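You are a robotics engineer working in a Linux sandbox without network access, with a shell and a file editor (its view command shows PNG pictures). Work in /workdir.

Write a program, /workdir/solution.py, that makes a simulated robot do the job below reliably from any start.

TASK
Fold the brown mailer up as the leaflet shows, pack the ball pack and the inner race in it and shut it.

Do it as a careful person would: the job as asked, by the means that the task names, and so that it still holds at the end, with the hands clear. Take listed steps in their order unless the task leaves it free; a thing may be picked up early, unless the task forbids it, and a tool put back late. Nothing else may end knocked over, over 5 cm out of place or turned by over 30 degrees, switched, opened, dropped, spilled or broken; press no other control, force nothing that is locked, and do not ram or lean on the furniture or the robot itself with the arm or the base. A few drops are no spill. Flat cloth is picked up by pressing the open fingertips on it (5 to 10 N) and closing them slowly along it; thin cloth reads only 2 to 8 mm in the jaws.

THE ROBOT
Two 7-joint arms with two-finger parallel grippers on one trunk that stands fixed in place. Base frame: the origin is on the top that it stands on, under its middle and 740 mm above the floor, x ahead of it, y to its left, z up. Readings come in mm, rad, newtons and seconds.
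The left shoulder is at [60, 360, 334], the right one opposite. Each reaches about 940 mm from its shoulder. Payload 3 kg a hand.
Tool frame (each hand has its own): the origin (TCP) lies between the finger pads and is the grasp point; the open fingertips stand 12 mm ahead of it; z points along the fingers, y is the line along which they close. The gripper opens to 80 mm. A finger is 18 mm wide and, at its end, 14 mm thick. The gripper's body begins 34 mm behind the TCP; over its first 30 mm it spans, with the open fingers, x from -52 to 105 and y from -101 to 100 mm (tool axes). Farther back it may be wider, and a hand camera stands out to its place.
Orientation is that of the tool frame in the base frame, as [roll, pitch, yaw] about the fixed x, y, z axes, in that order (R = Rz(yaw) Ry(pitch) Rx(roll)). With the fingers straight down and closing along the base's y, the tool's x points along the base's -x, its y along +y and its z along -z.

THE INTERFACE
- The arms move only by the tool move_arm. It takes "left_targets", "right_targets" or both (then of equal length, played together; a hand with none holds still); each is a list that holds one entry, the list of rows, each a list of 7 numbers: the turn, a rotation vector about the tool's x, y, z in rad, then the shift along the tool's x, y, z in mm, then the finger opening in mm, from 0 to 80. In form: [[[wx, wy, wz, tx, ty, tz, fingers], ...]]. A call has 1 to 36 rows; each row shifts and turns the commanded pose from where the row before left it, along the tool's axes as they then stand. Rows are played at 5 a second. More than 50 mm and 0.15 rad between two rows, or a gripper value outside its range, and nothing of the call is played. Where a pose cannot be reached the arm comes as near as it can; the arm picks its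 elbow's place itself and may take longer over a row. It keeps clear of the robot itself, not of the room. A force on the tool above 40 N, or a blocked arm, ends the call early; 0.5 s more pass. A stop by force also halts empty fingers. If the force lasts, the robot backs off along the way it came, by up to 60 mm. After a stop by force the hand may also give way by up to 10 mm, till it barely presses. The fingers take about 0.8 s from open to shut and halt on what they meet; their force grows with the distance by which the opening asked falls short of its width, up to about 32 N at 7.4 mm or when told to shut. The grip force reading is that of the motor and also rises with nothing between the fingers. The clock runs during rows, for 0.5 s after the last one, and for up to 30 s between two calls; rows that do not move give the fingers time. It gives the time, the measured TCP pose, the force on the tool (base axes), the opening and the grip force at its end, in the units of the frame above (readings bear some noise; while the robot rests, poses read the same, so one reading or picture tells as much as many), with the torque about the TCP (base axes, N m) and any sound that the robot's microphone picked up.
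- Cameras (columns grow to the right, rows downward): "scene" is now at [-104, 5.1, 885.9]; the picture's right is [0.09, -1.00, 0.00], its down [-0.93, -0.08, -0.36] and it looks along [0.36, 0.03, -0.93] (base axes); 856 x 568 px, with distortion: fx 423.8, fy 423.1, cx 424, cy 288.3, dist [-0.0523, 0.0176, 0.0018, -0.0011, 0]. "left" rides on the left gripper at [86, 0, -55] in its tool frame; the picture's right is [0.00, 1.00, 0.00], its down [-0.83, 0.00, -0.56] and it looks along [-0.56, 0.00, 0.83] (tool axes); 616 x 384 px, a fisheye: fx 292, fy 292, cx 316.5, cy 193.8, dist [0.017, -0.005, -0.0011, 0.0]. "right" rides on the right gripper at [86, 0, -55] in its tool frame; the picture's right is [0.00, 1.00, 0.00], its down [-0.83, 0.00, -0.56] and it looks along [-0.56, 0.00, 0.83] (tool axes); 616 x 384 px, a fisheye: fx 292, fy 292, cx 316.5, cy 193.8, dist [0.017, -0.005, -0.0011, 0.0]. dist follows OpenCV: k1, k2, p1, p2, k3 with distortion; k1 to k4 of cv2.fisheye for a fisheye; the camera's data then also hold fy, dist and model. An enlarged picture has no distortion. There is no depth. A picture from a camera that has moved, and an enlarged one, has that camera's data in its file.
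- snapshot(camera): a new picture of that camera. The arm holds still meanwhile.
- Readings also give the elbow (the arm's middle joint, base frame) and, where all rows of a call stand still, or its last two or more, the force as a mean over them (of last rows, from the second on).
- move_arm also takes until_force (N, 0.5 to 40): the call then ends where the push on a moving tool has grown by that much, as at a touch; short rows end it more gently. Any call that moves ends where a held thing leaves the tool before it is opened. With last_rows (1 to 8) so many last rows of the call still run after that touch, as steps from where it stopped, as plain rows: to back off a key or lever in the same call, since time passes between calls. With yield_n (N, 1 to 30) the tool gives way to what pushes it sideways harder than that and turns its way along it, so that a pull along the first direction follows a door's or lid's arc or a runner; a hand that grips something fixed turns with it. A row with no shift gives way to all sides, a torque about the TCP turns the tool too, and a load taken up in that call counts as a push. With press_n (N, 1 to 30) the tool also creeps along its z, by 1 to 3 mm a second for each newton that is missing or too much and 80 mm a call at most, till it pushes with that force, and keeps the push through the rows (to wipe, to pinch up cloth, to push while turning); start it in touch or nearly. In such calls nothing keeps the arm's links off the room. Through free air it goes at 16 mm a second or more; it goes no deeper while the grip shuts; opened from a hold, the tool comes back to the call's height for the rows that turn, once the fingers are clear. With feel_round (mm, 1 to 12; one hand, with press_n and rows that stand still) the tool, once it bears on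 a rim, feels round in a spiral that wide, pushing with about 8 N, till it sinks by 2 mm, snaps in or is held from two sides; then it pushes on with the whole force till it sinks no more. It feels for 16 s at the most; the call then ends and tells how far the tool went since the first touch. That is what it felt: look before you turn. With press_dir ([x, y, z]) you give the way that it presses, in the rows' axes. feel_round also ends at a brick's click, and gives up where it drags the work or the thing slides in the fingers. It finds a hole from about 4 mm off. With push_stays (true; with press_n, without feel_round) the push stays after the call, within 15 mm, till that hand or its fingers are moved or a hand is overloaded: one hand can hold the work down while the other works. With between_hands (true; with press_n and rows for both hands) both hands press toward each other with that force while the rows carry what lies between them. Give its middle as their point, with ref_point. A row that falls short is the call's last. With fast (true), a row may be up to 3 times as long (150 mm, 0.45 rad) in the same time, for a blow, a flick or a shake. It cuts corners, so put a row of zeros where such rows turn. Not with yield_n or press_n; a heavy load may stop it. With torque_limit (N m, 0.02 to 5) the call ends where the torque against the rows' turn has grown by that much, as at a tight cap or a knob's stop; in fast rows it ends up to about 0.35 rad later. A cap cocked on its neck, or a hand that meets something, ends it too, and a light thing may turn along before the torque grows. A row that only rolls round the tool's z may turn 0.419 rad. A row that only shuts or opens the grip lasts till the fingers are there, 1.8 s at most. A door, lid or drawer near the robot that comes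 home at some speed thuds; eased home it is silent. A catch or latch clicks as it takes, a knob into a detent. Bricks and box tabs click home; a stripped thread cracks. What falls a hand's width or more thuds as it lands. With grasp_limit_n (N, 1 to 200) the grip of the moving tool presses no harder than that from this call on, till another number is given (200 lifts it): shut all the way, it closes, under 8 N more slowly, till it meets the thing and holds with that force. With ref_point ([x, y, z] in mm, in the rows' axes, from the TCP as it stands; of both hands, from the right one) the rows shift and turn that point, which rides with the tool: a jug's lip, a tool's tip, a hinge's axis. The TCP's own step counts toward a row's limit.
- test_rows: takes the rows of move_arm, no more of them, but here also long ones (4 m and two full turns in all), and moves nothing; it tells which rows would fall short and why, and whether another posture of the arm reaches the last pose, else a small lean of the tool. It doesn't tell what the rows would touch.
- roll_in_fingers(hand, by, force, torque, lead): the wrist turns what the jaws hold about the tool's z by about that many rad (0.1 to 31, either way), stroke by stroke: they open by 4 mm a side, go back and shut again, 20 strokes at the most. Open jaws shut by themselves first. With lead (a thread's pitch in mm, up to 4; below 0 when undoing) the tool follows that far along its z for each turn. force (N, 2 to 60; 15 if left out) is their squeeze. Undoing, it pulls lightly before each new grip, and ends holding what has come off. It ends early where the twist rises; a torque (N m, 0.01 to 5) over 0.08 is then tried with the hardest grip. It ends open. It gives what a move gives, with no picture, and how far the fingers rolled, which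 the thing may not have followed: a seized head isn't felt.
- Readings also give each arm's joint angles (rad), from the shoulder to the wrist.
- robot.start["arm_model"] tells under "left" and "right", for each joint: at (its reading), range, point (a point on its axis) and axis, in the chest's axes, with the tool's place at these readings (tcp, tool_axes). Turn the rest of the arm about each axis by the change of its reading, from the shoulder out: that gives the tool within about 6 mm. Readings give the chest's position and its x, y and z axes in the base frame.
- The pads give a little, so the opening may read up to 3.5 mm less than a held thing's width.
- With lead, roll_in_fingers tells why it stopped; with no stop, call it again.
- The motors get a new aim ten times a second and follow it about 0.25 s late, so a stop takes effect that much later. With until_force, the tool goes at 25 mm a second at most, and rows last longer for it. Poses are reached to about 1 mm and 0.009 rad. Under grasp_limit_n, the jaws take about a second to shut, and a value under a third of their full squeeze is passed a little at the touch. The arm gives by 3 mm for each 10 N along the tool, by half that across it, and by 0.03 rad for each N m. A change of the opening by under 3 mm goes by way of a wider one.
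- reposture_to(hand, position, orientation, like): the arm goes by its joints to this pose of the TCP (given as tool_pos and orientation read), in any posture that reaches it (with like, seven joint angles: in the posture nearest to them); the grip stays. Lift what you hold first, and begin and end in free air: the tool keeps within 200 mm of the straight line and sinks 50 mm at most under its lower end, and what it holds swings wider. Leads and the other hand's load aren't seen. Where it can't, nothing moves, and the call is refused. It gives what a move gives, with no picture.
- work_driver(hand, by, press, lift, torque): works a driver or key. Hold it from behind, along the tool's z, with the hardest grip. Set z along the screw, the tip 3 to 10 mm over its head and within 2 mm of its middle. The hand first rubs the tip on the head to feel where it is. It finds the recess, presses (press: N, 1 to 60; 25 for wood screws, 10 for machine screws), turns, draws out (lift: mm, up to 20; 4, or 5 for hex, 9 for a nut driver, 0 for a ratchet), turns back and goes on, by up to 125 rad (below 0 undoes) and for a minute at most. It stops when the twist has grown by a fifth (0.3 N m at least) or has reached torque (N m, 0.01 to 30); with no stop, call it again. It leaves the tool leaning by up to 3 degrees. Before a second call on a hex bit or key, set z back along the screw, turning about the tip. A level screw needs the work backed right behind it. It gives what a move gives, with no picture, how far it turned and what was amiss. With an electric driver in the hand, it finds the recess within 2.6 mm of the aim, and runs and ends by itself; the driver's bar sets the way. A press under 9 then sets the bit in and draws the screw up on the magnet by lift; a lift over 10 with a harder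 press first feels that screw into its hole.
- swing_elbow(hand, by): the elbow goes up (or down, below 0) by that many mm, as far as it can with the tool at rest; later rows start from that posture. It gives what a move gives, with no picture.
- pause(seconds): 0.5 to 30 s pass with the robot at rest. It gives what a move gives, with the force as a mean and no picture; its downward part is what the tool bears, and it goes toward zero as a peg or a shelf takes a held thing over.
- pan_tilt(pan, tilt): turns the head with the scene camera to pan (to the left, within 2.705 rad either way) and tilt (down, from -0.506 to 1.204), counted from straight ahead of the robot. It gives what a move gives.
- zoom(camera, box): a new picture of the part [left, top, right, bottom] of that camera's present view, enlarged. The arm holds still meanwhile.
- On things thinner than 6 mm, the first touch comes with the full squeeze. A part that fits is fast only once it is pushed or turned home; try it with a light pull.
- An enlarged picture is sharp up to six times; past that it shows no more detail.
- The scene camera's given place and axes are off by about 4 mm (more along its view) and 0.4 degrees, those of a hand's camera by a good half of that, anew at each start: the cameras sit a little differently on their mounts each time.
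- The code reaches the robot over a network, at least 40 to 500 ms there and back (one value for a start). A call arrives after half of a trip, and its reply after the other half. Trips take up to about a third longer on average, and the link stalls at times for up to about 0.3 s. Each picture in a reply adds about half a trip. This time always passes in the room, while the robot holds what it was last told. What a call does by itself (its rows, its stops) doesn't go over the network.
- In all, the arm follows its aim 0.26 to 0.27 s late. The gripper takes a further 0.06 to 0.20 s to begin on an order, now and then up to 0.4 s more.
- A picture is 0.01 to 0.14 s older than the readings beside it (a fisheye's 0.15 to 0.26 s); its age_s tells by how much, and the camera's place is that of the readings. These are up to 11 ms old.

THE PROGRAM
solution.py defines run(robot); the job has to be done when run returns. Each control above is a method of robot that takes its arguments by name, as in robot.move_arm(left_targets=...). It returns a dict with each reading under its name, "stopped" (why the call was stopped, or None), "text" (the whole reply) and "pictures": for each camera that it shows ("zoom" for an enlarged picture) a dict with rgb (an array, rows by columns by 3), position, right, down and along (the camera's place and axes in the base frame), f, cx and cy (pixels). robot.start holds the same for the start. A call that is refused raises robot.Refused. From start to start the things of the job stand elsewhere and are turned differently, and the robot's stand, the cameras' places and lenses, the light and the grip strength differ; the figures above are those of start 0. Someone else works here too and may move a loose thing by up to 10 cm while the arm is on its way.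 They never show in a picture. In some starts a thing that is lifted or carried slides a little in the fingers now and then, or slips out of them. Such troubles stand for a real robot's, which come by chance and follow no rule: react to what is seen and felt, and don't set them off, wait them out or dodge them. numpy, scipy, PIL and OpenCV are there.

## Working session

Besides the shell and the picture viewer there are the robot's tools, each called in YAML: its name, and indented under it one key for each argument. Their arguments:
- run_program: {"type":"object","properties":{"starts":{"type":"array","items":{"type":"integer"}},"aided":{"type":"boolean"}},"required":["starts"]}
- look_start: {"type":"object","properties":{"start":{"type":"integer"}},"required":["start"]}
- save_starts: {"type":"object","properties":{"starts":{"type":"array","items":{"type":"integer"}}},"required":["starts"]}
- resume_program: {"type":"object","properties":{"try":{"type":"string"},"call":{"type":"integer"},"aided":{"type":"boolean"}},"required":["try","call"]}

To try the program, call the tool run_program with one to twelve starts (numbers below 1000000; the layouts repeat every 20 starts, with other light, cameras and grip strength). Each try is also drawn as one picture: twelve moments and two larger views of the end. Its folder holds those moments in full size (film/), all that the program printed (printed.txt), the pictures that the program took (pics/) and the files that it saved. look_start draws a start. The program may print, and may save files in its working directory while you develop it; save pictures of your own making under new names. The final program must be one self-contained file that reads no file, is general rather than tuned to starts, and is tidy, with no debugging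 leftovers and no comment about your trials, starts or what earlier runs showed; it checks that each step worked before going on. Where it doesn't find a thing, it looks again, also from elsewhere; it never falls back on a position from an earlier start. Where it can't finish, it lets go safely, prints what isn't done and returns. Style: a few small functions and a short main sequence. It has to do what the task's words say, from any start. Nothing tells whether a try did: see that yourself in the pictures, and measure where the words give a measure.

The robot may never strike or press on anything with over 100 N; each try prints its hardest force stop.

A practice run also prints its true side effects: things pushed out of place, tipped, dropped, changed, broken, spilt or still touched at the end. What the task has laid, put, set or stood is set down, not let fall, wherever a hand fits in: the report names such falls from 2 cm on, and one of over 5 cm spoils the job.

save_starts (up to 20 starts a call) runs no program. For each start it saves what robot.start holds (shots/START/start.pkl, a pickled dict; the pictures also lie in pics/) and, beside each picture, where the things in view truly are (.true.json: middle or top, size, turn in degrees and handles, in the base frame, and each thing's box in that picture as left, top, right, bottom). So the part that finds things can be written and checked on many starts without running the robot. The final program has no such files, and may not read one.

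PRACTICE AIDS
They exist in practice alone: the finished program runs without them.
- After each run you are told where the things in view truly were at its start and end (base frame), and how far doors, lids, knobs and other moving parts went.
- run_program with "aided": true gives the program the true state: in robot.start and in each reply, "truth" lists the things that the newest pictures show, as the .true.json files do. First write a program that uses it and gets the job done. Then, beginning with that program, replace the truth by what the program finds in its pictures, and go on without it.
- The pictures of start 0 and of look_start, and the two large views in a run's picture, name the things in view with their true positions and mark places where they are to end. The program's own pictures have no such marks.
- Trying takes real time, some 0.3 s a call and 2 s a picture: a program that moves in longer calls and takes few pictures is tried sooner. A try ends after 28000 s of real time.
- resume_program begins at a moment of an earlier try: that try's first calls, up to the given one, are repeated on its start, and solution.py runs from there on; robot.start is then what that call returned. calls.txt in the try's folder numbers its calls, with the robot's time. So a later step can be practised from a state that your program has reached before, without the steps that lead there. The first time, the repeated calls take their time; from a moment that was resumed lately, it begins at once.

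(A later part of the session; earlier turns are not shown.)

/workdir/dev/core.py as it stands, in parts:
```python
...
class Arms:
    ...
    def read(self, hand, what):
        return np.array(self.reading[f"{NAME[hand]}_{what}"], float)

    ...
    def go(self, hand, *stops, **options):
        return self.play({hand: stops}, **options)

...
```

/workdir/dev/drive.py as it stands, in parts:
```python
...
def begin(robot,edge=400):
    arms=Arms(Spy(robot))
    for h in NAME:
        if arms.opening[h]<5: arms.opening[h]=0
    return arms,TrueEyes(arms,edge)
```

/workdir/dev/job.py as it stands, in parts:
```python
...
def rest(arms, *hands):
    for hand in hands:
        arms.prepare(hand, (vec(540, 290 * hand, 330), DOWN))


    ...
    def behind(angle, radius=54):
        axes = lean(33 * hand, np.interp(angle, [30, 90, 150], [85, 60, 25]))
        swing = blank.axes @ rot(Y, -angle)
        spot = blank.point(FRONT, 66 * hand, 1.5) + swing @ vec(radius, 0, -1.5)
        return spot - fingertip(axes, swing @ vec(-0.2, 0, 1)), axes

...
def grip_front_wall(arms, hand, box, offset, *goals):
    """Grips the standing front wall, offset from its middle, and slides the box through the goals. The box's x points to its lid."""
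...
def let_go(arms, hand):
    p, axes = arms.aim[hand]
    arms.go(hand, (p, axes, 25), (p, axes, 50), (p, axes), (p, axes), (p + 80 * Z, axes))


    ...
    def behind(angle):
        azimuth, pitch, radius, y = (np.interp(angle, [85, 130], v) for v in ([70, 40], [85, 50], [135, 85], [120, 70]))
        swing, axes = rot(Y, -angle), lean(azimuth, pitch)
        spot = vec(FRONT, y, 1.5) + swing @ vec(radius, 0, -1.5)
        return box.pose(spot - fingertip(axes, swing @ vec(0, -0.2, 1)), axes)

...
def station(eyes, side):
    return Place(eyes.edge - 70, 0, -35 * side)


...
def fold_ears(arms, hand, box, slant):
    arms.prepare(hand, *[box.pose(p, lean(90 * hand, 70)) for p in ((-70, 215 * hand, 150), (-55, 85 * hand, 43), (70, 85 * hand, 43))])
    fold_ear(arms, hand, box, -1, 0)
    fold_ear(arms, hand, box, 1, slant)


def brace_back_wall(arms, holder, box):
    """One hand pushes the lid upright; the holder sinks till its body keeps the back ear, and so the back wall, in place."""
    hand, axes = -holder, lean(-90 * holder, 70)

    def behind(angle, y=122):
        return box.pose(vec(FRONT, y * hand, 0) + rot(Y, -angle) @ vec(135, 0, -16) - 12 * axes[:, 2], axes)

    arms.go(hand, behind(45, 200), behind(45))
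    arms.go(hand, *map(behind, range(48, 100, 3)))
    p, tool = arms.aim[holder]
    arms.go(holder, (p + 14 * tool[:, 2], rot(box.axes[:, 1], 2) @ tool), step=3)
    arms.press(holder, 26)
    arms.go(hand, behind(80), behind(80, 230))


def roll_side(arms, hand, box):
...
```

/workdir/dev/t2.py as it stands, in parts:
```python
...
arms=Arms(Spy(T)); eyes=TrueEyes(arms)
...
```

```bash
cd /workdir/dev; cat twin.py; echo ------; cat t2.py; echo ------; cat drive.py; echo -----; cat lg.sh
```

```text
"""Rough offline stand-in (floating hands + my guess of the card) for checking motion geometry."""
import mujoco, copy
from lib import *
from ghost import Track,fk,where
from PIL import Image, ImageDraw
from scipy.spatial import ConvexHull
def rect(x0,x1,y0,y1): return [(x0,y0),(x1,y0),(x1,y1),(x0,y1)]
def mir(P,sx,sy): return [(x*sx,y*sy) for x,y in P]
PAN={'base':(None,(0,0),None,0,[rect(-56.5,56.5,-85,85)]+[mir(r,1,s) for s in (1,-1) for r in (rect(-56.5,56.5,89.5,93),rect(-18,18,85,89.5),rect(42,56.5,85,89.5),rect(-56.5,-42,85,89.5))]),
 'front wall':('base',(56.5,0),(0,-1,0),180,[rect(56.5,122.5,-90,90)]),
 'back wall':('base',(-56.5,0),(0,1,0),180,[rect(-121.5,-56.5,-90,90)]),
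 'lid':('back wall',(-121.5,0),(0,1,0),165,[rect(-232,-121.5,-82.5,82.5)]),
 'tuck':('lid',(-232,0),(0,1,0),155,[[(-232,-77.5),(-232,77.5),(-266,77.5),(-284,70),(-291,52),(-291,-52),(-284,-70),(-266,-77.5)]])}
for n,s in (('right',1),('left',-1)):
    ear=[(60,89.5),(120,89.5),(119,118),(104,143),(60,143)]
    PAN[n+' front ear']=('front wall',(89.5,89.5*s),(s,0,0),60,[mir(ear,1,s)])
    PAN[n+' back ear']=('back wall',(-89.5,89.5*s),(s,0,0),60,[mir(ear,-1,s)])
    PAN[n+' outer wall']=('base',(0,93*s),(s,0,0),117,[mir(rect(-58.5,58.5,93,158),1,s)])
    PAN[n+' wall top']=(n+' outer wall',(0,158*s),(s,0,0),110,[mir(rect(-54,54,158,165),1,s)])
    PAN[n+' inner wall']=(n+' wall top',(0,165*s),(s,0,0),108,[mir([(-54,165),(54,165),(51.5,228.3),(-51.5,228.3)],1,s)])
    PAN[n+' lid wing']=('lid',(-175,82.5*s),(s,0,0),100,[mir([(-125,82.5),(-127,97),(-134,112),(-149,128),(-171,138),(-206,138),(-226,88),(-226,82.5)],1,s)])
def fmt(v): return ' '.join('%.6g'%x for x in np.ravel(v))
def boxpts(x,y,z): return [(a,b,c) for a in x for b in y for c in z]
HANDG={'body':boxpts((-20,20),(-102,102),(-110,-34)),'blackbox':boxpts((-52,-20),(-17,17),(-82,-45)),'camera':boxpts((76,112),(-18,18),(-84,-48)),
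 'bracket':boxpts((20,80),(-15,15),(-100,-75)),'link7':[(46*np.cos(a),46*np.sin(a),z) for a in np.arange(12)*np.pi/6 for z in (-110,-290)]}
FING={'tip':boxpts((-9,9),(0,14.5),(-6,10.6))+boxpts((-7.6,7.6),(1.2,13.1),(12,)),'stem':boxpts((-9,9),(0.3,14.5),(-6,))+boxpts((-10.5,10.5),(0.3,26),(-22,-34))}
def build(edge,items):
    meshes=[]; V={}
    def geom(name,pts,extra):
        pts=A(pts,float); V[name]=pts; meshes.append('<mesh name="%s" vertex="%s"/>'%(name,fmt(pts/1000))); return '<geom name="%s" type="mesh" mesh="%s" %s/>'%(name,name,extra)
    def panel(n):
        par,piv,ax,L,polys=PAN[n]; o=A(piv,float)-(A(PAN[par][1]) if par else 0)
        s='<body name="%s" pos="%s 0">'%(n,fmt(o/1000))+('<joint name="%s" axis="%s" armature="2e-5" damping="0.002"/>'%(n,fmt(ax)) if par else '<joint type="free" armature="0" damping="0"/>')
        for k,P in enumerate(polys):
            P=A(P,float)-piv; pts=[(x,y,z) for x,y in P for z in (-1.5,1.5)]; ex='density="170" priority="1" friction="0.35" contype="1" conaffinity="7"'
            if len(P)==4 and len(set(P[:,0]))==2:
                V['%s/%d'%(n,k)]=A(pts); s+='<geom name="%s/%d" type="box" pos="%s 0" size="%s 0.0015" %s/>'%(n,k,fmt(P.mean(0)/1000),fmt(np.ptp(P,axis=0)/2000),ex)
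            else: s+=geom('%s/%d'%(n,k),pts,ex)
        return s+''.join(panel(c) for c in PAN if PAN[c][0]==n)+'</body>'
    body=panel('base'); eq=''
    for h,ct,ca in (('left',2,5),('right',4,3)):
        ex='contype="%d" conaffinity="%d" mass="0" friction="1"'%(ct,ca)
        body+='<body name="H%s" gravcomp="1"><freejoint/><inertial pos="0 0 0" mass="3" diaginertia=".02 .02 .02"/>'%h+''.join(geom('H%s %s'%(h,k),v,ex) for k,v in HANDG.items())
        for s in (1,-1):
            body+='<body name="H%s%d" gravcomp="1"><joint name="H%s%d" type="slide" axis="0 %d 0" range="0 0.04" damping="60" armature="0.3"/><inertial pos="0 0 0" mass=".02" diaginertia="1e-5 1e-5 1e-5"/>'%(h,s,h,s,s)+''.join(geom('H%s %s%d'%(h,k,s),A(v)*[1,s,1],ex) for k,v in FING.items())+'</body>'
        body+='</body>'; eq+='<joint joint1="H%s1" joint2="H%s-1" solref="0.004 1"/>'%(h,h)
    V['table']=A(boxpts((-100,edge),(-480,525),(-40,0)),float)
    for n,(p,yaw,pts,m) in items.items():
        body+='<body name="%s" pos="%s" euler="0 0 %g"><freejoint/>%s</body>'%(n,fmt(A(p)/1000),np.radians(yaw),geom(n,pts,'mass="%g" friction="0.6" contype="1" conaffinity="7"'%m))
    xml='''<mujoco><compiler angle="radian"/><option timestep="0.001" integrator="implicitfast" cone="elliptic" impratio="10"><flag multiccd="enable"/></option>
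<default><geom solref="0.003 1" solimp="0.98 0.999 0.0005"/></default><asset>%s</asset><worldbody><geom name="table" type="box" pos="%s" size="%s" contype="1" conaffinity="7"/>%s</worldbody><equality>%s</equality></mujoco>'''%(''.join(meshes),fmt(V['table'].mean(0)/1000),fmt(np.ptp(V['table'],axis=0)/2000),body,eq)
    return mujoco.MjModel.from_xml_string(xml),V
class Twin:
    class Refused(Exception): pass
    def __init__(s,x=230,y=0,yaw=90,edge=400,items=None,setk=0.585):
        s.m,s.V=build(edge,items or {}); s.d=mujoco.MjData(s.m); m,d=s.m,s.d; s.setk=setk; s.items=list(items or {})
        s.names=[n for n in PAN if n!='base']; s.j=A([m.joint(n).id for n in s.names]); s.qa=m.jnt_qposadr[s.j]; s.L=A([PAN[n][3] for n in s.names])/180
        s.tmax=np.zeros(len(s.j)); s.tr=np.zeros(len(s.j)); s.place(x,y,yaw)
        s.cmd={}; s.gap={h:80. for h in HANDS}; s.lim={h:32. for h in HANDS}; s.stay={}; s.F={h:np.zeros(3) for h in HANDS}; s.hits={}; s.frames=[]; s.trace=[]; s.lock={}
        s.H={h:(m.body('H'+h).id,m.jnt_qposadr[m.body('H'+h).jntadr[0]],m.body('H'+h).dofadr[0]) for h in HANDS}
        s.T=Track()
        for h in HANDS: s.put(h,*fk(h,s.T.q[h]),80)
        s.bad=A([m.geom(i).name.startswith('H') and 'tip' not in m.geom(i).name and 'stem' not in m.geom(i).name for i in range(m.ngeom)]); s.ish=A([m.geom(i).name.startswith('H') for i in range(m.ngeom)])
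        mujoco.mj_forward(m,d); s.start=s.reply(None)
    def place(s,x,y,yaw): s.d.qpos[:7]=[x/1000,y/1000,0.0015,*Rot.from_euler('z',yaw-90,degrees=True).as_quat()[[3,0,1,2]]]
    def crease(s,**kw):
        for n,a in kw.items():
            i=s.names.index(n.replace('_',' ')); s.tmax[i]=a; s.tr[i]=max(0,s.setk*a-6); s.d.qpos[s.qa[i]]=np.radians(s.tr[i])
    def put(s,h,p,R,gap=None):
        _,q,v=s.H[h]; s.d.qpos[q:q+7]=[*(p/1000),*Rot.from_matrix(R).as_quat()[[3,0,1,2]]]; s.d.qvel[v:v+6]=0; s.cmd[h]=(A(p,float),R)
        if gap is not None: s.d.qpos[q+7:q+9]=gap/2000; s.gap[h]=gap
        mujoco.mj_forward(s.m,s.d)
    def pose(s,h): b=s.H[h][0]; return s.d.xpos[b]*1000,s.d.xmat[b].reshape(3,3).copy()
    def tick(s):
        m,d=s.m,s.d; th=np.degrees(d.qpos[s.qa]); s.tmax=np.maximum(s.tmax,th); k=s.setk
        s.tr=np.minimum(np.maximum(s.tr,k*th-6),k*th+np.maximum(0.26*s.tmax,6)+(k-0.585)*0)
        top=np.maximum(s.tmax,10); K=np.interp(top,[10,55,86,114],[.28,.27,.19,.17])*s.L/np.radians(top-np.maximum(0,k*top-6))
        m.jnt_stiffness[s.j]=K; m.qpos_spring[s.qa]=np.radians(s.tr)
        for n in ('left','right'):
            i=[s.names.index(n+w) for w in (' outer wall',' wall top',' inner wall')]
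            if n not in s.lock:
                b=m.body(n+' inner wall').id; sg=1 if n=='right' else -1; e=d.xmat[1].reshape(3,3).T@(d.xpos[b]+d.xmat[b].reshape(3,3)@[0,.067*sg,0]-d.xpos[1])*1000
                if th[i].sum()>250 and e[1]*sg>85 and e[2]<1: s.lock[n]=d.time; print('  [click %s]'%n)
            if n in s.lock: m.jnt_stiffness[s.j[i]]=15; m.qpos_spring[s.qa[i]]=np.pi/2; m.dof_armature[m.jnt_dofadr[s.j[i]]]=1e-4
        for h in HANDS:
            b,q,v=s.H[h]; p,R=s.pose(h); c,C=s.cmd[h]; e=R.T@(c-p); f=R@(e*[6.7,6.7,3.3]); E=C@R.T
            w=0.5*A([E[2,1]-E[1,2],E[0,2]-E[2,0],E[1,0]-E[0,1]]); vel=s.vel.get(h,(0,0)) if hasattr(s,'vel') else (0,0)
            f=f+220*(vel[0]-d.qvel[v:v+3]); d.xfrc_applied[b,:3]=f; d.xfrc_applied[b,3:]=33*w+1.4*(vel[1]-R@d.qvel[v+3:v+6])
            s.F[h]+=(-f-s.F[h])*0.05
            g=np.clip((s.gap[h]/2000-d.qpos[q+7])*(8650 if s.gap[h]>0.1 else 1e5),-s.lim[h],32); d.qfrc_applied[v+6:v+8]=g if abs(g)<3.2 or d.qvel[v+6]*np.sign(g)<0.045 else np.sign(g)*3
        mujoco.mj_step(m,d,2)
    def watch(s):
        d=s.d
        for c in d.contact:
            a,b=c.geom
            if c.dist<0 and (s.bad[a] or s.bad[b] or (s.ish[a] and s.ish[b] and s.m.geom(a).name[:3]!=s.m.geom(b).name[:3])): s.hits.setdefault((s.m.geom(a).name,s.m.geom(b).name),round(d.time,1))
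    def glide(s,goal,T,press=None,until=None):
        n=int(round(T/0.002)); p0={h:s.cmd[h] for h in goal}; w={h:Rot.from_matrix(goal[h][1]@p0[h][1].T).as_rotvec() for h in goal}
        dR={h:Rot.from_rotvec(w[h]/n).as_matrix() for h in goal}; dp={h:(goal[h][0]-p0[h][0])/n for h in goal}; s.vel={h:(dp[h]/2,w[h]/T) for h in goal}
        for k in range(n):
            for h in goal: s.cmd[h]=(s.cmd[h][0]+dp[h],dR[h]@s.cmd[h][1])
            for h,(dv,f) in (press or {}).items(): s.cmd[h]=(s.cmd[h][0]+dv*np.clip(2*(f+s.F[h]@dv),-16,16)*0.002,s.cmd[h][1])
            s.tick()
            if k%10==0:
                s.watch()
                for h in HANDS:
                    if np.linalg.norm(s.F[h])>40: s.vel={}; return 'stopped: %s hand force passed its limit at 40 N'%h
                for h in goal:
                    if until and np.linalg.norm(s.F[h]-until[1][h])>until[0]: s.vel={}; return 'changed by as much as was asked'
        s.vel={}
    def move_arm(s,left_targets=None,right_targets=None,until_force=None,press_n=None,press_dir=None,push_stays=False,grasp_limit_n=None,**kw):
        rows={h:t[0] for h,t in (('left',left_targets),('right',right_targets)) if t}; why=None
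        for h in HANDS:
            if h in rows: s.stay.pop(h,None); s.lim[h]=min(32,grasp_limit_n or s.lim[h])
            elif h not in s.stay: s.cmd[h]=s.pose(h)
        press={h:(s.cmd[h][1]@unit(press_dir or [0,0,1]),press_n) for h in rows} if press_n else {}; f0={h:s.F[h].copy() for h in HANDS}
        for k in range(len(next(iter(rows.values())))):
            goal={}
            for h in rows:
                r=A(rows[h][k]); p,R=s.cmd[h]; assert np.linalg.norm(r[3:6])<=50 and (np.linalg.norm(r[:3])<=0.15 or (np.linalg.norm(r[:2])<1e-6 and abs(r[2])<0.42)),r
                goal[h]=(p+R@r[3:6],R@Rot.from_rotvec(r[:3]).as_matrix()); s.gap[h]=r[6]
            T=max([0.2]+[np.linalg.norm(rows[h][k][3:6])/25 for h in rows if until_force])
            why=s.glide(goal,T,{**s.stay,**press},until_force and (until_force,f0)); [s.T.row(h,*s.cmd[h]) for h in rows]
            if s.film: s.snap()
            if why:
                for h in rows: s.cmd[h]=s.pose(h)
                break
        s.glide({},0.5,{**s.stay,**press})
        if push_stays: s.stay.update(press)
        return s.reply(why)
    film=False
    def pause(s,seconds): s.glide({},min(seconds,1),s.stay); return s.reply(None)
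    def snapshot(s,camera): return s.reply(None)
    def reposture_to(s,hand,position,orientation,like=None):
        s.stay.pop(hand,None)
        for pose in s.T.joint_way(hand,A(position,float),Rot.from_euler('xyz',orientation).as_matrix(),like):
            s.put(hand,*pose); s.glide({},0.02,s.stay)
            for c in s.d.contact:
                if any(s.m.geom(g).name.startswith('H'+hand) for g in c.geom): s.hits.setdefault(('transit',*[s.m.geom(g).name for g in c.geom]),0)
        return s.reply(None)
    def reply(s,why):
        d=s.d; r={'time':d.time,'stopped':why,'text':'','pictures':{}}
        for h in HANDS:
            p,R=s.pose(h); r.update({h+'_tool_pos':p,h+'_orientation':Rot.from_matrix(R).as_euler('xyz'),h+'_force':s.F[h].copy(),h+'_finger_gap':d.qpos[s.H[h][1]+7]*2000,h+'_joint angles':[.2,0,.1,2.1,0,1,.3]})
        R=d.xmat[1].reshape(3,3); T=[{'name':'brown mailer','centre':(d.xpos[1]*1000).round(1).tolist(),'yaw':round(90+np.degrees(np.arctan2(R[1,0],R[0,0])),1),'tilt':round(np.degrees(np.arccos(min(1,R[2,2]))))}]
        T+=[{'name':'brown mailer '+n,'now':np.degrees(d.qpos[a]),'pivot':d.body(n).xpos*1000} for n,a in zip(s.names,s.qa)]
        T+=[{'name':n,'centre':(d.body(n).xpos*1000).round(1).tolist(),'yaw':np.degrees(np.arctan2(d.body(n).xmat[3],d.body(n).xmat[0]))} for n in s.items]
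        r['truth']=T
        if s.hits: print('  [hits]',where(),s.hits); s.hits={}
        return s.T.fill(r)
    def snap(s):
        s.frames.append((s.d.time,{n:(s.d.xmat[b].reshape(3,3)@v.T).T+s.d.xpos[b]*1000 for n,v in s.V.items() for b in [s.m.geom(n).bodyid[0]]}))
    def state(s): return pickle.dumps((s.d.qpos.copy(),s.tmax,s.tr,s.cmd,s.gap,s.lim,s.stay,s.lock,s.T.q))
    def restore(s,b):
        q,s.tmax,s.tr,s.cmd,s.gap,s.lim,s.stay,s.lock,s.T.q=pickle.loads(b); s.d.qpos[:len(q)]=q; s.d.qvel[:]=0; mujoco.mj_forward(s.m,s.d); s.start=s.reply(None)
def draw(fr,az,el,c,W=400,H=330,sc=0.8):
    t,G=fr; a,e=np.radians([az,el]); v=A([np.cos(e)*np.cos(a),np.cos(e)*np.sin(a),np.sin(e)]); r=A([-np.sin(a),np.cos(a),0]); u=np.cross(v,r)
    img=np.full((H,W,3),235,np.uint8); zb=np.full((H,W),-1e9,np.float32); yy,xx=np.mgrid[:H,:W]
    for n,P in G.items():
        col=(90,90,95) if n=='table' else (120,160,230) if n.startswith('Hl') else (120,210,140) if n.startswith('Hr') else (230,120,80) if 'ear' in n or 'wing' in n else (215,175,115) if '/' in n else (200,60,200)
        Q=np.c_[(P-c)@r*sc+W/2,H/2-(P-c)@u*sc,(P-c)@v]; hull=ConvexHull(P)
        for f,q in zip(hull.simplices,hull.equations):
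            if q[:3]@v<=1e-3: continue
            mk=np.zeros((H,W),np.uint8); cv2.fillConvexPoly(mk,np.round(Q[f,:2]*16).astype(np.int32),1,shift=4); mk=mk>0
            if not mk.any(): continue
            try: k=np.linalg.solve(np.c_[Q[f,:2],np.ones(3)],Q[f,2])
            except Exception: continue
            z=np.clip(k[0]*xx[mk]+k[1]*yy[mk]+k[2],Q[f,2].min(),Q[f,2].max()); w=z>zb[mk]; iy,ix=yy[mk][w],xx[mk][w]; zb[iy,ix]=z[w]; img[iy,ix]=A(col)*(0.62+0.38*(q[:3]@unit(v+0.6*u+0.5*r)))
    im=Image.fromarray(img); ImageDraw.Draw(im).text((3,3),'%.1f'%t,fill='red'); return im
def sheet(frames,views,c,n=8,cols=4,out='/workdir/pics/t.png',**kw):
    idx=np.unique(np.linspace(0,len(frames)-1,n).round().astype(int)); ims=[draw(frames[i],*v,A(c,float),**kw) for v in views for i in idx]; w,h=ims[0].size
    S=Image.new('RGB',(w*cols,h*((len(ims)+cols-1)//cols)))
    for k,im in enumerate(ims): S.paste(im,(k%cols*w,k//cols*h))
    S.save(out)
if __name__=='__main__':
    import time
    T=Twin(); T.crease(front_wall=140,back_wall=140); t=time.time(); r=T.pause(1); print(time.time()-t,angles(r)); T.snap(); t=time.time(); sheet(T.frames,[(30,30),(90,10)],[300,0,100],sc=0.5); print(time.time()-t)
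------
from drive import *
import twin,time
if os.path.exists('log.txt'): os.remove('log.txt')
T=twin.Twin(330,0,270+20,400); T.crease(front_wall=131,back_wall=126,left_front_ear=158,left_back_ear=158,right_front_ear=158,right_back_ear=158); T.film=True
arms=Arms(Spy(T)); eyes=TrueEyes(arms)
try:
    rest(arms,LEFT,RIGHT)
    box=station(eyes,RIGHT); grip_front_wall(arms,LEFT,eyes.box(),76,box); 
    arms.prepare(RIGHT,box.pose((70,-215,150),lean(-90,70)),box.pose((70,-85,43),lean(-90,70))); arms.go(RIGHT,box.pose((70,-200,43),lean(-90,70)));T.frames=[]
    brace_back_wall(arms,LEFT,box); twin.sheet(T.frames,[(150,25)],[330,0,60],n=12,sc=0.9,out='/workdir/pics/t0.png')
    T.frames=[]; roll_side(arms,RIGHT,box)
except Failed as e: print('FAILED',e)
open('/tmp/s2.pkl','wb').write(T.state())
twin.sheet(T.frames,[(215,8)],[330,-50,80],n=12,sc=0.9)
------
import sys,os,traceback; sys.path.insert(0,'/workdir/dev')
from job import *
import job, core, lib
np.set_printoptions(precision=1,suppress=True,linewidth=200)
class Spy:
    """logs each call"""
    chunk=0
    def __init__(s,robot,level=1): s.r=robot; s.start=robot.start; s.n=0; s.Refused=robot.Refused; s.level=level; s.last=robot.start
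    def __getattr__(s,name):
        f=getattr(s.r,name)
        def call(**kw):
            keys=[k for k in kw if k.endswith('_targets')]
            if name=='move_arm' and s.chunk and len(kw[keys[0]][0])>s.chunk and 'press_n' not in kw and 'until_force' not in kw:
                for i in range(0,len(kw[keys[0]][0]),s.chunk):
                    r=call(**{**kw,**{k:[kw[k][0][i:i+s.chunk]] for k in keys}})
                    if r['stopped']: break
                return r
            r=f(**kw); s.n+=1; s.last=r
            st=[x.name for x in traceback.extract_stack() if x.filename.endswith('job.py')]; ln=[x.lineno for x in traceback.extract_stack() if x.filename.endswith('job.py')]
            hs=[h for h in ('left','right') if h+'_targets' in kw or kw.get('hand')==h]
            t=' '.join('%s p%s F%s g%.1f %s'%(h[0],np.round(r[h+'_tool_pos'],1).tolist(),np.round(r[h+'_force']).astype(int).tolist(),r[h+'_finger_gap'],np.round(r[h+'_joint angles'],1).tolist() if name!='move_arm' else '') for h in hs).replace(', ',',')
            txt=r.get('text','') or ''; snd=[l for l in txt.split('\n') if 'sound' in l.lower() or 'heard' in l.lower() or 'short' in l.lower() or 'not reach' in l.lower()]
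            with open('log.txt','a') as o: print(s.n,'%.0f'%r.get('time',0),name[:4],'%s:%s'%(st[-1][:12],ln[-1]) if st else '',t,(r.get('stopped') or '')[-60:],*snd,'|',brief(r),file=o)
            return r
        return call
SH={'front wall':'F','back wall':'B','lid':'L','tuck':'T','tuck flap':'T','front ear':'fe','back ear':'be','outer wall':'o','wall top':'t','inner wall':'i','lid wing':'w'}
def brief(r):
    T=lib.truth(r); out=[]
    for n,t in T.items():
        if 'now' in t and abs(t['now'])>=2.5:
            w=n.split(); out.append((w[0][0]+SH.get(' '.join(w[1:]),n) if w[0] in('left','right') else SH.get(n,n))+'%.0f'%t['now'])
    b=T.get('base')
    return ' '.join(out)+(' @%.0f,%.0f,%.0f y%.0f t%.0f'%(*b['centre'],b['yaw']%360,b['tilt']) if b else '')
EDGE={}
class TrueEyes:
    def __init__(s,arms,edge=400): s.arms=arms; s.edge=edge
    def flat_blank(s):
        r=s.arms.robot.snapshot(camera='scene'); B=lib.fitbox(r) if max([abs(t.get('now',0)) for t in lib.truth(r).values()])<3 else lib.truebox(r)
        return Place(B.o[0],B.o[1],np.degrees(np.arctan2(B.R[1,0],B.R[0,0])))
    def box(s): return s.flat_blank().turned(180)

def begin(robot,edge=400):
    arms=Arms(Spy(robot))
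    for h in NAME:
        if arms.opening[h]<5: arms.opening[h]=0
    return arms,TrueEyes(arms,edge)
-----
#!/bin/bash
# lg.sh [from] [to] : log of the newest run
d=$(ls -d /workdir/runs/* | tail -1); echo $d; sed -n "${1:-1},${2:-\$}p" $d/log.txt | cut -c1-330
```

View /workdir/pics/leaflet.png

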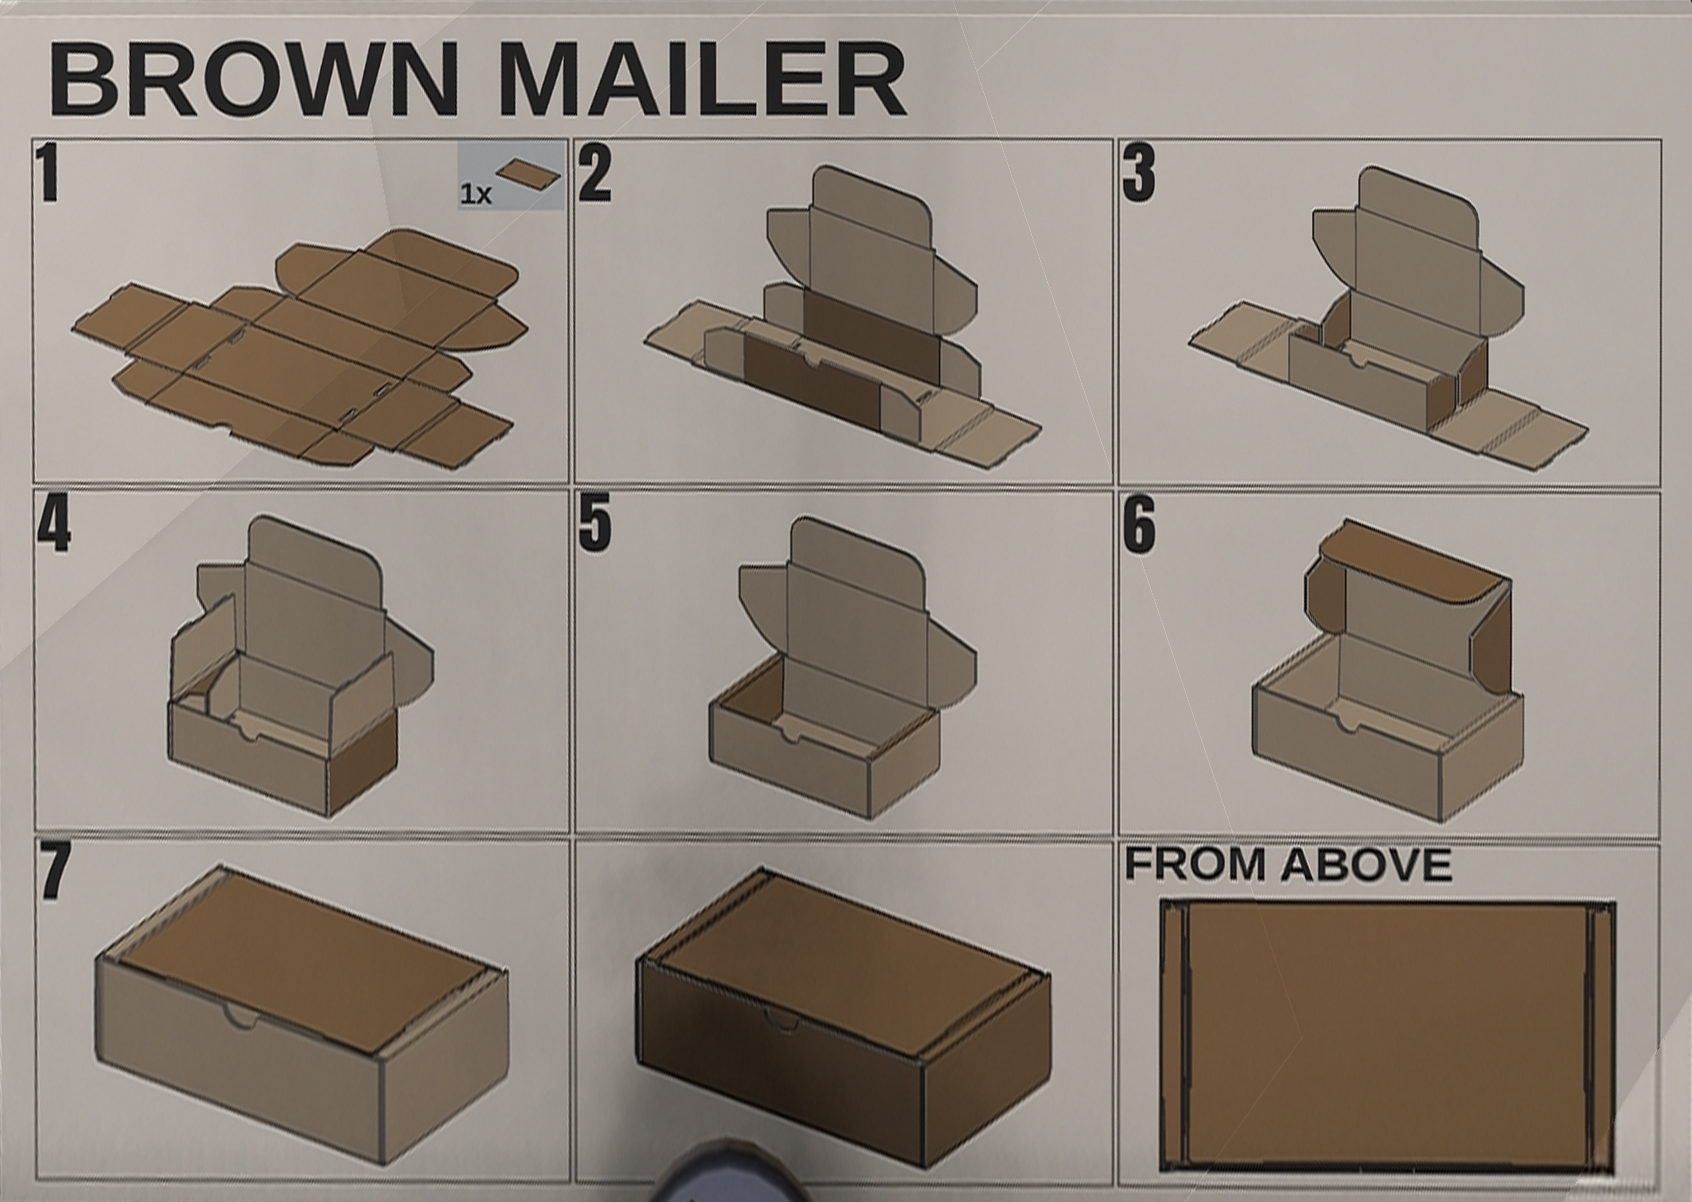

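```bash
cd /workdir/dev; python - <<'E'
import re
s=open('job.py').read()
s=s.replace("""    arms.go(hand, behind(45, 200), behind(45))
    arms.go(hand, *map(behind, range(48, 100, 3)))""","""    arms.go(hand, (*behind(45, 200), 0), behind(45))
    arms.go(hand, *map(behind, range(48, 94, 3)))""")
open('job.py','w').write(s)
E
time python t2.py; cat log.txt | cut -c1-300
```

```text
  [arm] grip_front:81 {'l wall': 12} {'l': [0.6, -0.6, 0.5, 2.8, 0.4, 0.7, -0.5]}
  [arm] grip_front:82 {'l q4': 10} {'l': [0.9, 0.2, 0.1, 2.9, -0.1, -0.2, -0.1]}
  [arm] grip_front:83 {'l q4': 10} {'l': [0.9, 0.2, 0.1, 2.9, -0.1, -0.2, -0.1]}
  [arm] grip_front:85 {'l q4': 10} {'l': [1.2, 0.3, -0.0, 2.9, 0.1, -0.1, 0.0]}
  [hits] brace_back:156 {('lid/0', 'Hleft body'): 13.5}
  [hits] brace_back:157 {('lid/0', 'Hleft body'): 14.0, ('left back ear/0', 'Hleft body'): 15.5}
  [hits] brace_back:158 {('front wall/0', 'Hleft body'): 15.7, ('left back ear/0', 'Hleft body'): 15.7}
  [hits] roll_side:171 {('front wall/0', 'Hleft body'): 17.0, ('left back ear/0', 'Hleft body'): 17.0}
  [hits] roll_side:172 {('front wall/0', 'Hleft body'): 17.3, ('left back ear/0', 'Hleft body'): 17.3}
  [hits] roll_side:173 {('front wall/0', 'Hleft body'): 18.8, ('left back ear/0', 'Hleft body'): 18.8}
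  [hits] roll_side:174 {('front wall/0', 'Hleft body'): 23.3, ('left back ear/0', 'Hleft body'): 23.3}
  [click right]
  [hits] roll_side:175 {('front wall/0', 'Hleft body'): 27.8, ('left back ear/0', 'Hleft body'): 27.8}
  [hits] roll_side:176 {('front wall/0', 'Hleft body'): 28.9}
  [hits] roll_side:177 {('front wall/0', 'Hleft body'): 30.2}
1 0 repo rest:8 l p[540.0,289.9,330.0] F[0,0,0] g80.0 [0.1,-0.2,-0.0,2.3,-0.0,1.0,0.1]  | F71 B64 rfe86 rbe86 lfe86 lbe86 @330,-0,2 y290 t0
2 1 repo rest:8 r p[540.0,-290.0,330.0] F[0,0,0] g80.0 [0.1,-0.2,-0.0,2.3,-0.0,1.0,0.1]  | F71 B63 rfe86 rbe86 lfe86 lbe86 @330,-0,2 y290 t0
3 1 snap    | F71 B63 rfe86 rbe86 lfe86 lbe86 @330,-0,2 y290 t0
4 1 repo grip_front_w:81 l p[244.8,33.8,260.0] F[0,0,0] g80.0 [0.6,-0.6,0.5,2.8,0.4,0.7,-0.5]  | F71 B63 rfe86 rbe86 lfe86 lbe86 @330,0,2 y290 t0
5 3 move grip_front_w:82 l p[239.6,48.0,50.0] F[0,0,0] g50.0   | F71 B64 rfe86 rbe86 lfe86 lbe86 @330,-0,2 y290 t0
6 4 move grip_front_w:83 l p[239.6,48.0,50.1] F[0,0,0] g2.9   | F90 B64 rfe86 rbe86 lfe86 lbe86 @318,-3,2 y290 t0
7 6 move grip_front_w:85 l p[240.1,29.8,50.1] F[0,0,0] g2.9   | F90 B64 rfe86 rbe86 lfe86 lbe86 @330,1,2 y305 t0
8 6 repo  r p[510.6,-136.0,150.0] F[0,0,0] g80.0 [0.1,0.5,0.0,2.0,1.0,1.5,0.5]  | F90 B64 rfe86 rbe86 lfe86 lbe86 @330,1,2 y305 t0
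9 7 move  r p[502.1,-123.7,43.0] F[0,0,0] g80.0   | F89 B64 rfe86 rbe86 lfe86 lbe86 @330,1,2 y305 t0
10 9 move brace_back_w:153 r p[540.2,-15.5,88.2] F[0,0,0] g0.0   | F89 B64 rfe86 rbe86 lfe86 lbe86 @330,1,2 y305 t1
11 13 move brace_back_w:154 r p[460.1,-71.6,139.8] F[1,0,0] g-0.0   | F89 B92 rfe86 rbe86 lfe84 lbe86 @329,0,2 y305 t1
12 14 move brace_back_w:156 l p[241.3,28.7,42.9] F[1,2,21] g2.9   | F92 B91 rfe86 rbe86 lfe82 lbe86 @329,-0,2 y305 t0
13 16 move brace_back_w:157 l p[241.5,28.0,35.8] F[2,-3,25] g2.9   | F91 B91 rfe86 rbe86 lfe73 lbe87 @329,-0,2 y305 t0
14 17 move brace_back_w:158 r p[546.7,-142.8,134.3] F[0,0,0] g-0.0   | F91 B89 rfe86 rbe86 lfe76 lbe90 @329,0,2 y305 t0
15 17 repo roll_side:171 r p[487.8,-235.8,112.4] F[0,0,0] g0.0 [-0.2,0.4,0.2,2.2,0.7,1.2,-1.1]  | F91 B89 rfe86 rbe86 lfe76 lbe90 @329,0,2 y305 t0
16 19 move roll_side:172 r p[457.4,-192.4,-8.7] F[0,0,0] g-0.0   | F91 B88 rfe86 rbe86 lfe84 lbe92 @328,2,2 y305 t0
17 23 move roll_side:173 r p[405.1,-117.6,126.1] F[1,-1,1] g79.8   | F91 B88 rfe90 rbe90 ro90 rt4 ri4 lfe84 lbe92 @328,1,2 y305 t0
18 28 move roll_side:174 r p[373.6,-72.7,44.4] F[-2,2,1] g36.3   | F91 B87 rfe89 rbe89 ro88 rt73 ri81 lfe84 lbe88 @328,1,2 y305 t0
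19 29 move roll_side:175 r p[375.8,-75.8,43.9] F[-1,1,0] g11.1   | F91 B88 rfe89 rbe89 ro90 rt90 ri90 lfe84 lbe86 @328,1,2 y305 t0
20 30 move roll_side:176 r p[375.7,-75.6,43.9] F[-1,2,0] g9.6   | F91 B88 rfe89 rbe89 ro90 rt90 ri90 lfe84 lbe86 @328,1,2 y305 t0
21 32 move roll_side:177 r p[376.1,-76.3,142.0] F[0,0,0] g40.0   | F91 B88 rfe89 rbe90 ro90 rt90 ri90 lfe83 lbe86 @328,1,2 y305 t0
real	0m48.293s
user	0m47.960s
sys	0m0.260s
```

```bash
cd /workdir; sed -n 95,104p runs/029_start0/calls.txt | cut -c1-200; sed -n 50,60p runs/029_start0/log.txt | cut -c1-250; cat > solution.py <<'E'
import sys; sys.path.insert(0,'/workdir/dev')
from drive import *
def run(robot):
    arms,eyes=begin(robot)
    try:
        b=eyes.box(); print(b.at,b.heading)
        if abs(b.heading+35)>6: return
        let_go(arms,RIGHT); rest(arms,LEFT,RIGHT)
        box=station(eyes,RIGHT); grip_front_wall(arms,LEFT,eyes.box(),76,box); eyes.box()
        fold_ears(arms,RIGHT,box,28); eyes.box()
        arms.robot.chunk=5
        brace_back_wall(arms,LEFT,box); eyes.box()
        roll_side(arms,RIGHT,box)
    except Failed as e: print('FAILED',e)
    eyes.box()
E
```

```text
95 256.6 s move_arm
96 258.6 s move_arm
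97 262.1 s move_arm
98 264.9 s move_arm
99 268.9 s move_arm
100 272.2 s move_arm
101 272.6 s snapshot
102 276.4 s reposture_to
103 278.2 s move_arm
104 280.1 s move_arm
50 253 move fold_ear:140 l p[334.7,98.5,43.2] F[1,0,1] g10.8   | lfe160 F90 B59 @331,1,2 y235 t0
51 257 move fold_ear:141 l p[401.1,196.1,43.0] F[1,0,0] g0.0   | F90 lfe86 B59 @332,0,2 y235 t0
52 259 move fold_ear:136 l p[493.6,58.0,42.4] F[0,0,0] g0.0   | F90 B59 lfe86 @332,0,2 y235 t0
53 262 move fold_ear:137 l p[409.8,77.3,42.7] F[1,0,1] g0.0   | lbe87 F90 lfe86 B90 @331,0,2 y235 t0
54 265 move fold_ear:139 l p[435.9,28.9,42.4] F[1,1,0] g65.7   | lbe121 F90 B66 lfe86 @332,0,2 y235 t0
55 269 move fold_ear:140 l p[435.9,29.2,42.7] F[0,1,2] g16.0   | lbe160 F90 B71 lfe86 @332,0,2 y235 t0
56 272 move fold_ear:141 l p[503.6,124.9,42.4] F[0,0,0] g0.0   | F90 lbe87 B62 lfe86 @332,0,2 y235 t0
57 0 snap    | F90 lbe87 B61 lfe86 @332,0,2 y235 t0
58 276 repo roll_side:160 l p[487.4,235.6,112.1] F[-1,1,1] g0.0 [0.0,0.4,0.0,2.2,0.7,1.2,-1.1]  | F90 B60 lfe86 lbe87 @332,0,2 y235 t0
59 278 move roll_side:161 l p[461.5,197.1,-8.8] F[0,0,0] g0.0   | F90 B60 lfe86 lbe87 @332,0,2 y235 t0
60 280 move roll_side:162 l p[456.7,192.4,38.4] F[-1,0,-1] g0.0   | li6 F90 lt7 lo14 B60 lfe86 lbe87 @332,0,2 y235 t0
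```

resume_program:
  try: "029_start0"
  call: 101
  aided: true

```text
start 0: the program ran to its end; ended at 337 s after 29 calls; force stops 3, the hardest at 42 N; side effects: parcel front is still touched; parcel right dust is still touched; picture: runs/030_start0/film.png
truly, at the start (base frame, mm): brown mailer middle [230.0, -18.0, 2.0], turned 71.0 degrees; ball pack middle [259.0, 381.0, 10.0], turned 33.0 degrees; brown mailer inside top [226.0, -16.0, 3.0], turned 71.0 degrees; inner race middle [225.0, -296.0, 10.0], turned 119.0 degrees; brown mailer front wall middle [314.0, -46.0, 2.0], turned to 0.0 degrees (shut 90.0, open 0.0); brown mailer right front ear middle [350.0, 63.0, 2.0], turned to -0.0 degrees (shut 90.0, open 0.0); brown mailer left front ear middle [276.0, -155.0, 2.0], turned to -0.0 degrees (shut 90.0, open 0.0); brown mailer right inner wall middle [293.0, 169.0, 2.0], turned to 0.0 degrees (shut 90.0, open 0.0); brown mailer right wall top middle [282.0, 136.0, 2.0], turned to 0.0 degrees (shut 90.0, open 0.0)
truly, at the end (base frame, mm): brown mailer middle [329.0, 0.0, 2.0], turned -55.0 degrees; ball pack middle [259.0, 381.0, 10.0], turned 33.0 degrees; brown mailer inside top [333.0, 3.0, 4.0], turned -55.0 degrees; inner race middle [225.0, -296.0, 10.0], turned 119.0 degrees; brown mailer left front ear middle [252.0, 58.0, 34.0], turned to 87.1 degrees (shut 90.0, open 0.0); brown mailer right lid wing middle [432.0, -57.0, 122.0], turned to 2.8 degrees (shut 90.0, open 0.0); brown mailer front wall middle [284.0, -31.0, 35.0], turned to 90.4 degrees (shut 90.0, open 0.0); brown mailer left outer wall middle [258.0, 104.0, 3.0], turned to 0.6 degrees (shut 90.0, open 0.0); brown mailer left wall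 top middle [237.0, 133.0, 3.0], turned to 0.5 degrees (shut 90.0, open 0.0); brown mailer left back ear middle [310.0, 127.0, 33.0], turned to -1.3 degrees (shut 90.0, open 0.0); brown mailer right back ear middle [407.0, -57.0, 32.0], turned to 87.8 degrees (shut 90.0, open 0.0); brown mailer left lid wing middle [310.0, 116.0, 121.0], turned to 5.1 degrees (shut 90.0, open 0.0); brown mailer back wall middle [375.0, 32.0, 34.0], turned to 92.1 degrees (shut 90.0, open 0.0); brown mailer lid middle [373.0, 30.0, 121.0], turned to 1.3 degrees (shut 90.0, open 0.0); brown mailer left inner wall middle [217.0, 162.0, 4.0], turned to -0.0 degrees (shut 90.0, open 0.0); brown mailer tuck flap middle [369.0, 28.0, 205.0], turned to 0.0 degrees (shut 90.0, open 0.0)
truly, parts that move: brown mailer front wall turns from 90 (shut) to 0 (open) degrees: 0 at the start, 0 to 126.4 on the way, 90.4 at the end; brown mailer right front ear turns from 90 (shut) to 0 (open) degrees: -0 at the start, -0 to 161.1 on the way, 85.3 at the end; brown mailer left front ear turns from 90 (shut) to 0 (open) degrees: -0 at the start, -0 to 148.9 on the way, 87.1 at the end; brown mailer right inner wall turns from 90 (shut) to 0 (open) degrees: 0 at the start, 0 to 0.5 on the way, 0.5 at the end; brown mailer right wall top turns from 90 (shut) to 0 (open) degrees: 0 at the start, -0.3 to 1.1 on the way, 1.1 at the end; brown mailer left back ear turns from 90 (shut) to 0 (open) degrees: 0 at the start, -4.2 to 0.1 on the way, -1.3 at the end; brown mailer left wall top turns from 90 (shut) to 0 (open) degrees: 1.3 at the start, 0.5 to 1.3 on the way, 0.5 at the end; brown mailer left outer wall turns from 90 (shut) to 0 (open) degrees: -0 at the start, -0.7 to 0.6 on the way, 0.6 at the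 end
[332.   4.   0.] -37.0
FAILED stopped in row 5 (left hand): the force on the tool passed its limit at 42 N (the readings are from after the stop); the commanded pose is now the measured one
```

```bash
cd /workdir; dev/lg.sh
```

```text
/workdir/runs/030_start0
1 0 snap    | F89 lw7 lfe87 B46 @332,4,6 y233 t2
2 272 move let_go:90 r p[254.8,-6.0,136.9] F[0,-1,0] g49.6   | lw7 F64 lfe87 B48 @336,-2,2 y235 t0
3 274 repo rest:8 l p[539.3,290.4,330.3] F[0,0,0] g0.1 [0.1,-0.2,0.0,2.3,0.0,1.0,0.1]  | F64 lfe87 B48 @336,-2,2 y235 t0
4 278 repo rest:8 r p[539.8,-290.2,329.7] F[-1,0,0] g49.6 [0.2,-0.2,-0.0,2.3,-0.0,1.0,0.2]  | lw7 lfe87 B48 @336,-2,2 y235 t0
5 0 snap    | lw7 lfe87 B48 @336,-2,2 y235 t0
6 283 repo grip_front_w:81 l p[314.5,87.3,260.7] F[-1,0,0] g0.1 [0.2,-0.5,0.5,2.7,0.5,0.9,-1.8]  | lfe87 F64 lw7 B48 @336,-2,2 y235 t0
7 285 move grip_front_w:82 l p[323.9,99.4,49.5] F[-1,0,0] g50.1   | lfe87 F64 B48 lw7 @336,-2,2 y235 t0
8 287 move grip_front_w:83 l p[325.0,98.3,52.2] F[0,0,8] g2.4   | lfe87 F89 B51 lw7 @329,4,2 y235 t0
9 292 move grip_front_w:85 l p[241.7,31.4,51.8] F[-2,5,18] g2.5   | lfe87 F89 B53 lw7 @331,3,2 y305 t0
10 0 snap    | lfe87 F89 B53 lw7 @331,3,2 y305 t0
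11 295 repo fold_ears:141 r p[396.3,-216.6,150.0] F[0,-1,1] g49.6 [-0.0,0.3,0.0,2.4,0.9,1.5,0.4]  | lfe87 F89 B53 lw7 @331,3,2 y305 t0
12 297 move fold_ear:132 r p[340.3,-162.5,42.7] F[1,0,0] g0.2   | lfe87 F89 B53 @331,3,2 y305 t0
13 301 move fold_ear:133 r p[374.1,-101.5,43.8] F[0,0,-1] g0.2   | rfe85 lfe87 F89 B53 @331,3,2 y305 t0
14 303 move fold_ear:135 r p[333.9,-99.0,43.6] F[1,-1,0] g66.1   | rfe122 lfe87 F89 B53 @331,3,2 y305 t0
15 306 move fold_ear:136 r p[333.5,-98.9,44.0] F[2,1,0] g10.8   | rfe161 lfe87 F89 B53 @331,1,2 y304 t0
16 309 move fold_ear:137 r p[401.3,-195.0,43.4] F[1,0,-1] g0.0   | lfe87 F89 rfe85 B53 @331,2,2 y305 t0
17 311 move fold_ear:132 r p[496.7,-54.6,43.5] F[1,-1,-1] g0.0   | lfe87 F89 B53 @331,2,2 y305 t0
18 315 move fold_ear:133 r p[409.7,-76.5,43.2] F[2,0,1] g0.0   | rbe86 lfe87 rfe85 F91 B92 @328,0,2 y305 t0
19 318 move fold_ear:135 r p[438.3,-25.3,44.0] F[0,0,0] g65.9   | rbe123 lfe87 F90 B66 rfe85 @329,1,2 y305 t0
20 322 move fold_ear:136 r p[438.8,-25.8,44.0] F[-1,-1,1] g18.8   | rbe158 lfe87 F90 B67 rfe85 @330,3,2 y306 t0
21 325 move fold_ear:137 r p[504.9,-122.1,43.0] F[0,0,-1] g0.0   | lfe87 F90 rbe88 B63 @330,2,2 y306 t0
22 0 snap    | lfe87 F90 rbe88 B63 @330,2,2 y306 t0
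23 328 move brace_back_w:153 r p[539.7,-15.2,88.1] F[1,0,0] g0.0   | lfe87 F90 rbe88 B63 rfe85 @330,2,2 y306 t0
24 329 move brace_back_w:154 r p[519.4,-29.9,112.9] F[0,0,0] g0.0   | lfe87 F90 rbe88 B63 rfe85 @330,2,2 y305 t0
25 331 move brace_back_w:154 r p[494.5,-48.1,130.4] F[0,0,0] g0.0   | lfe87 F90 rbe88 B76 lw5 @330,2,2 y305 t0
26 333 move brace_back_w:154 r p[465.8,-67.5,138.9] F[2,-1,0] g0.0   | lfe87 rw3 F91 rbe88 B88 lw5 @330,2,3 y305 t1
27 334 move brace_back_w:154 r p[459.0,-71.2,140.1] F[0,0,-1] g0.0   | lfe87 rw4 F90 rbe88 lw5 B92 @330,1,2 y305 t0
28 336 move brace_back_w:156 l p[240.9,29.4,51.5] F[0,1,2] g2.5   after the stop); the commanded pose is now the measured one | lfe87 rw3 F90 rbe88 lw5 B92 @329,0,3 y305 t1
29 0 snap    | lfe87 rw3 F91 rbe88 lw5 B92 @329,0,2 y305 t1
```

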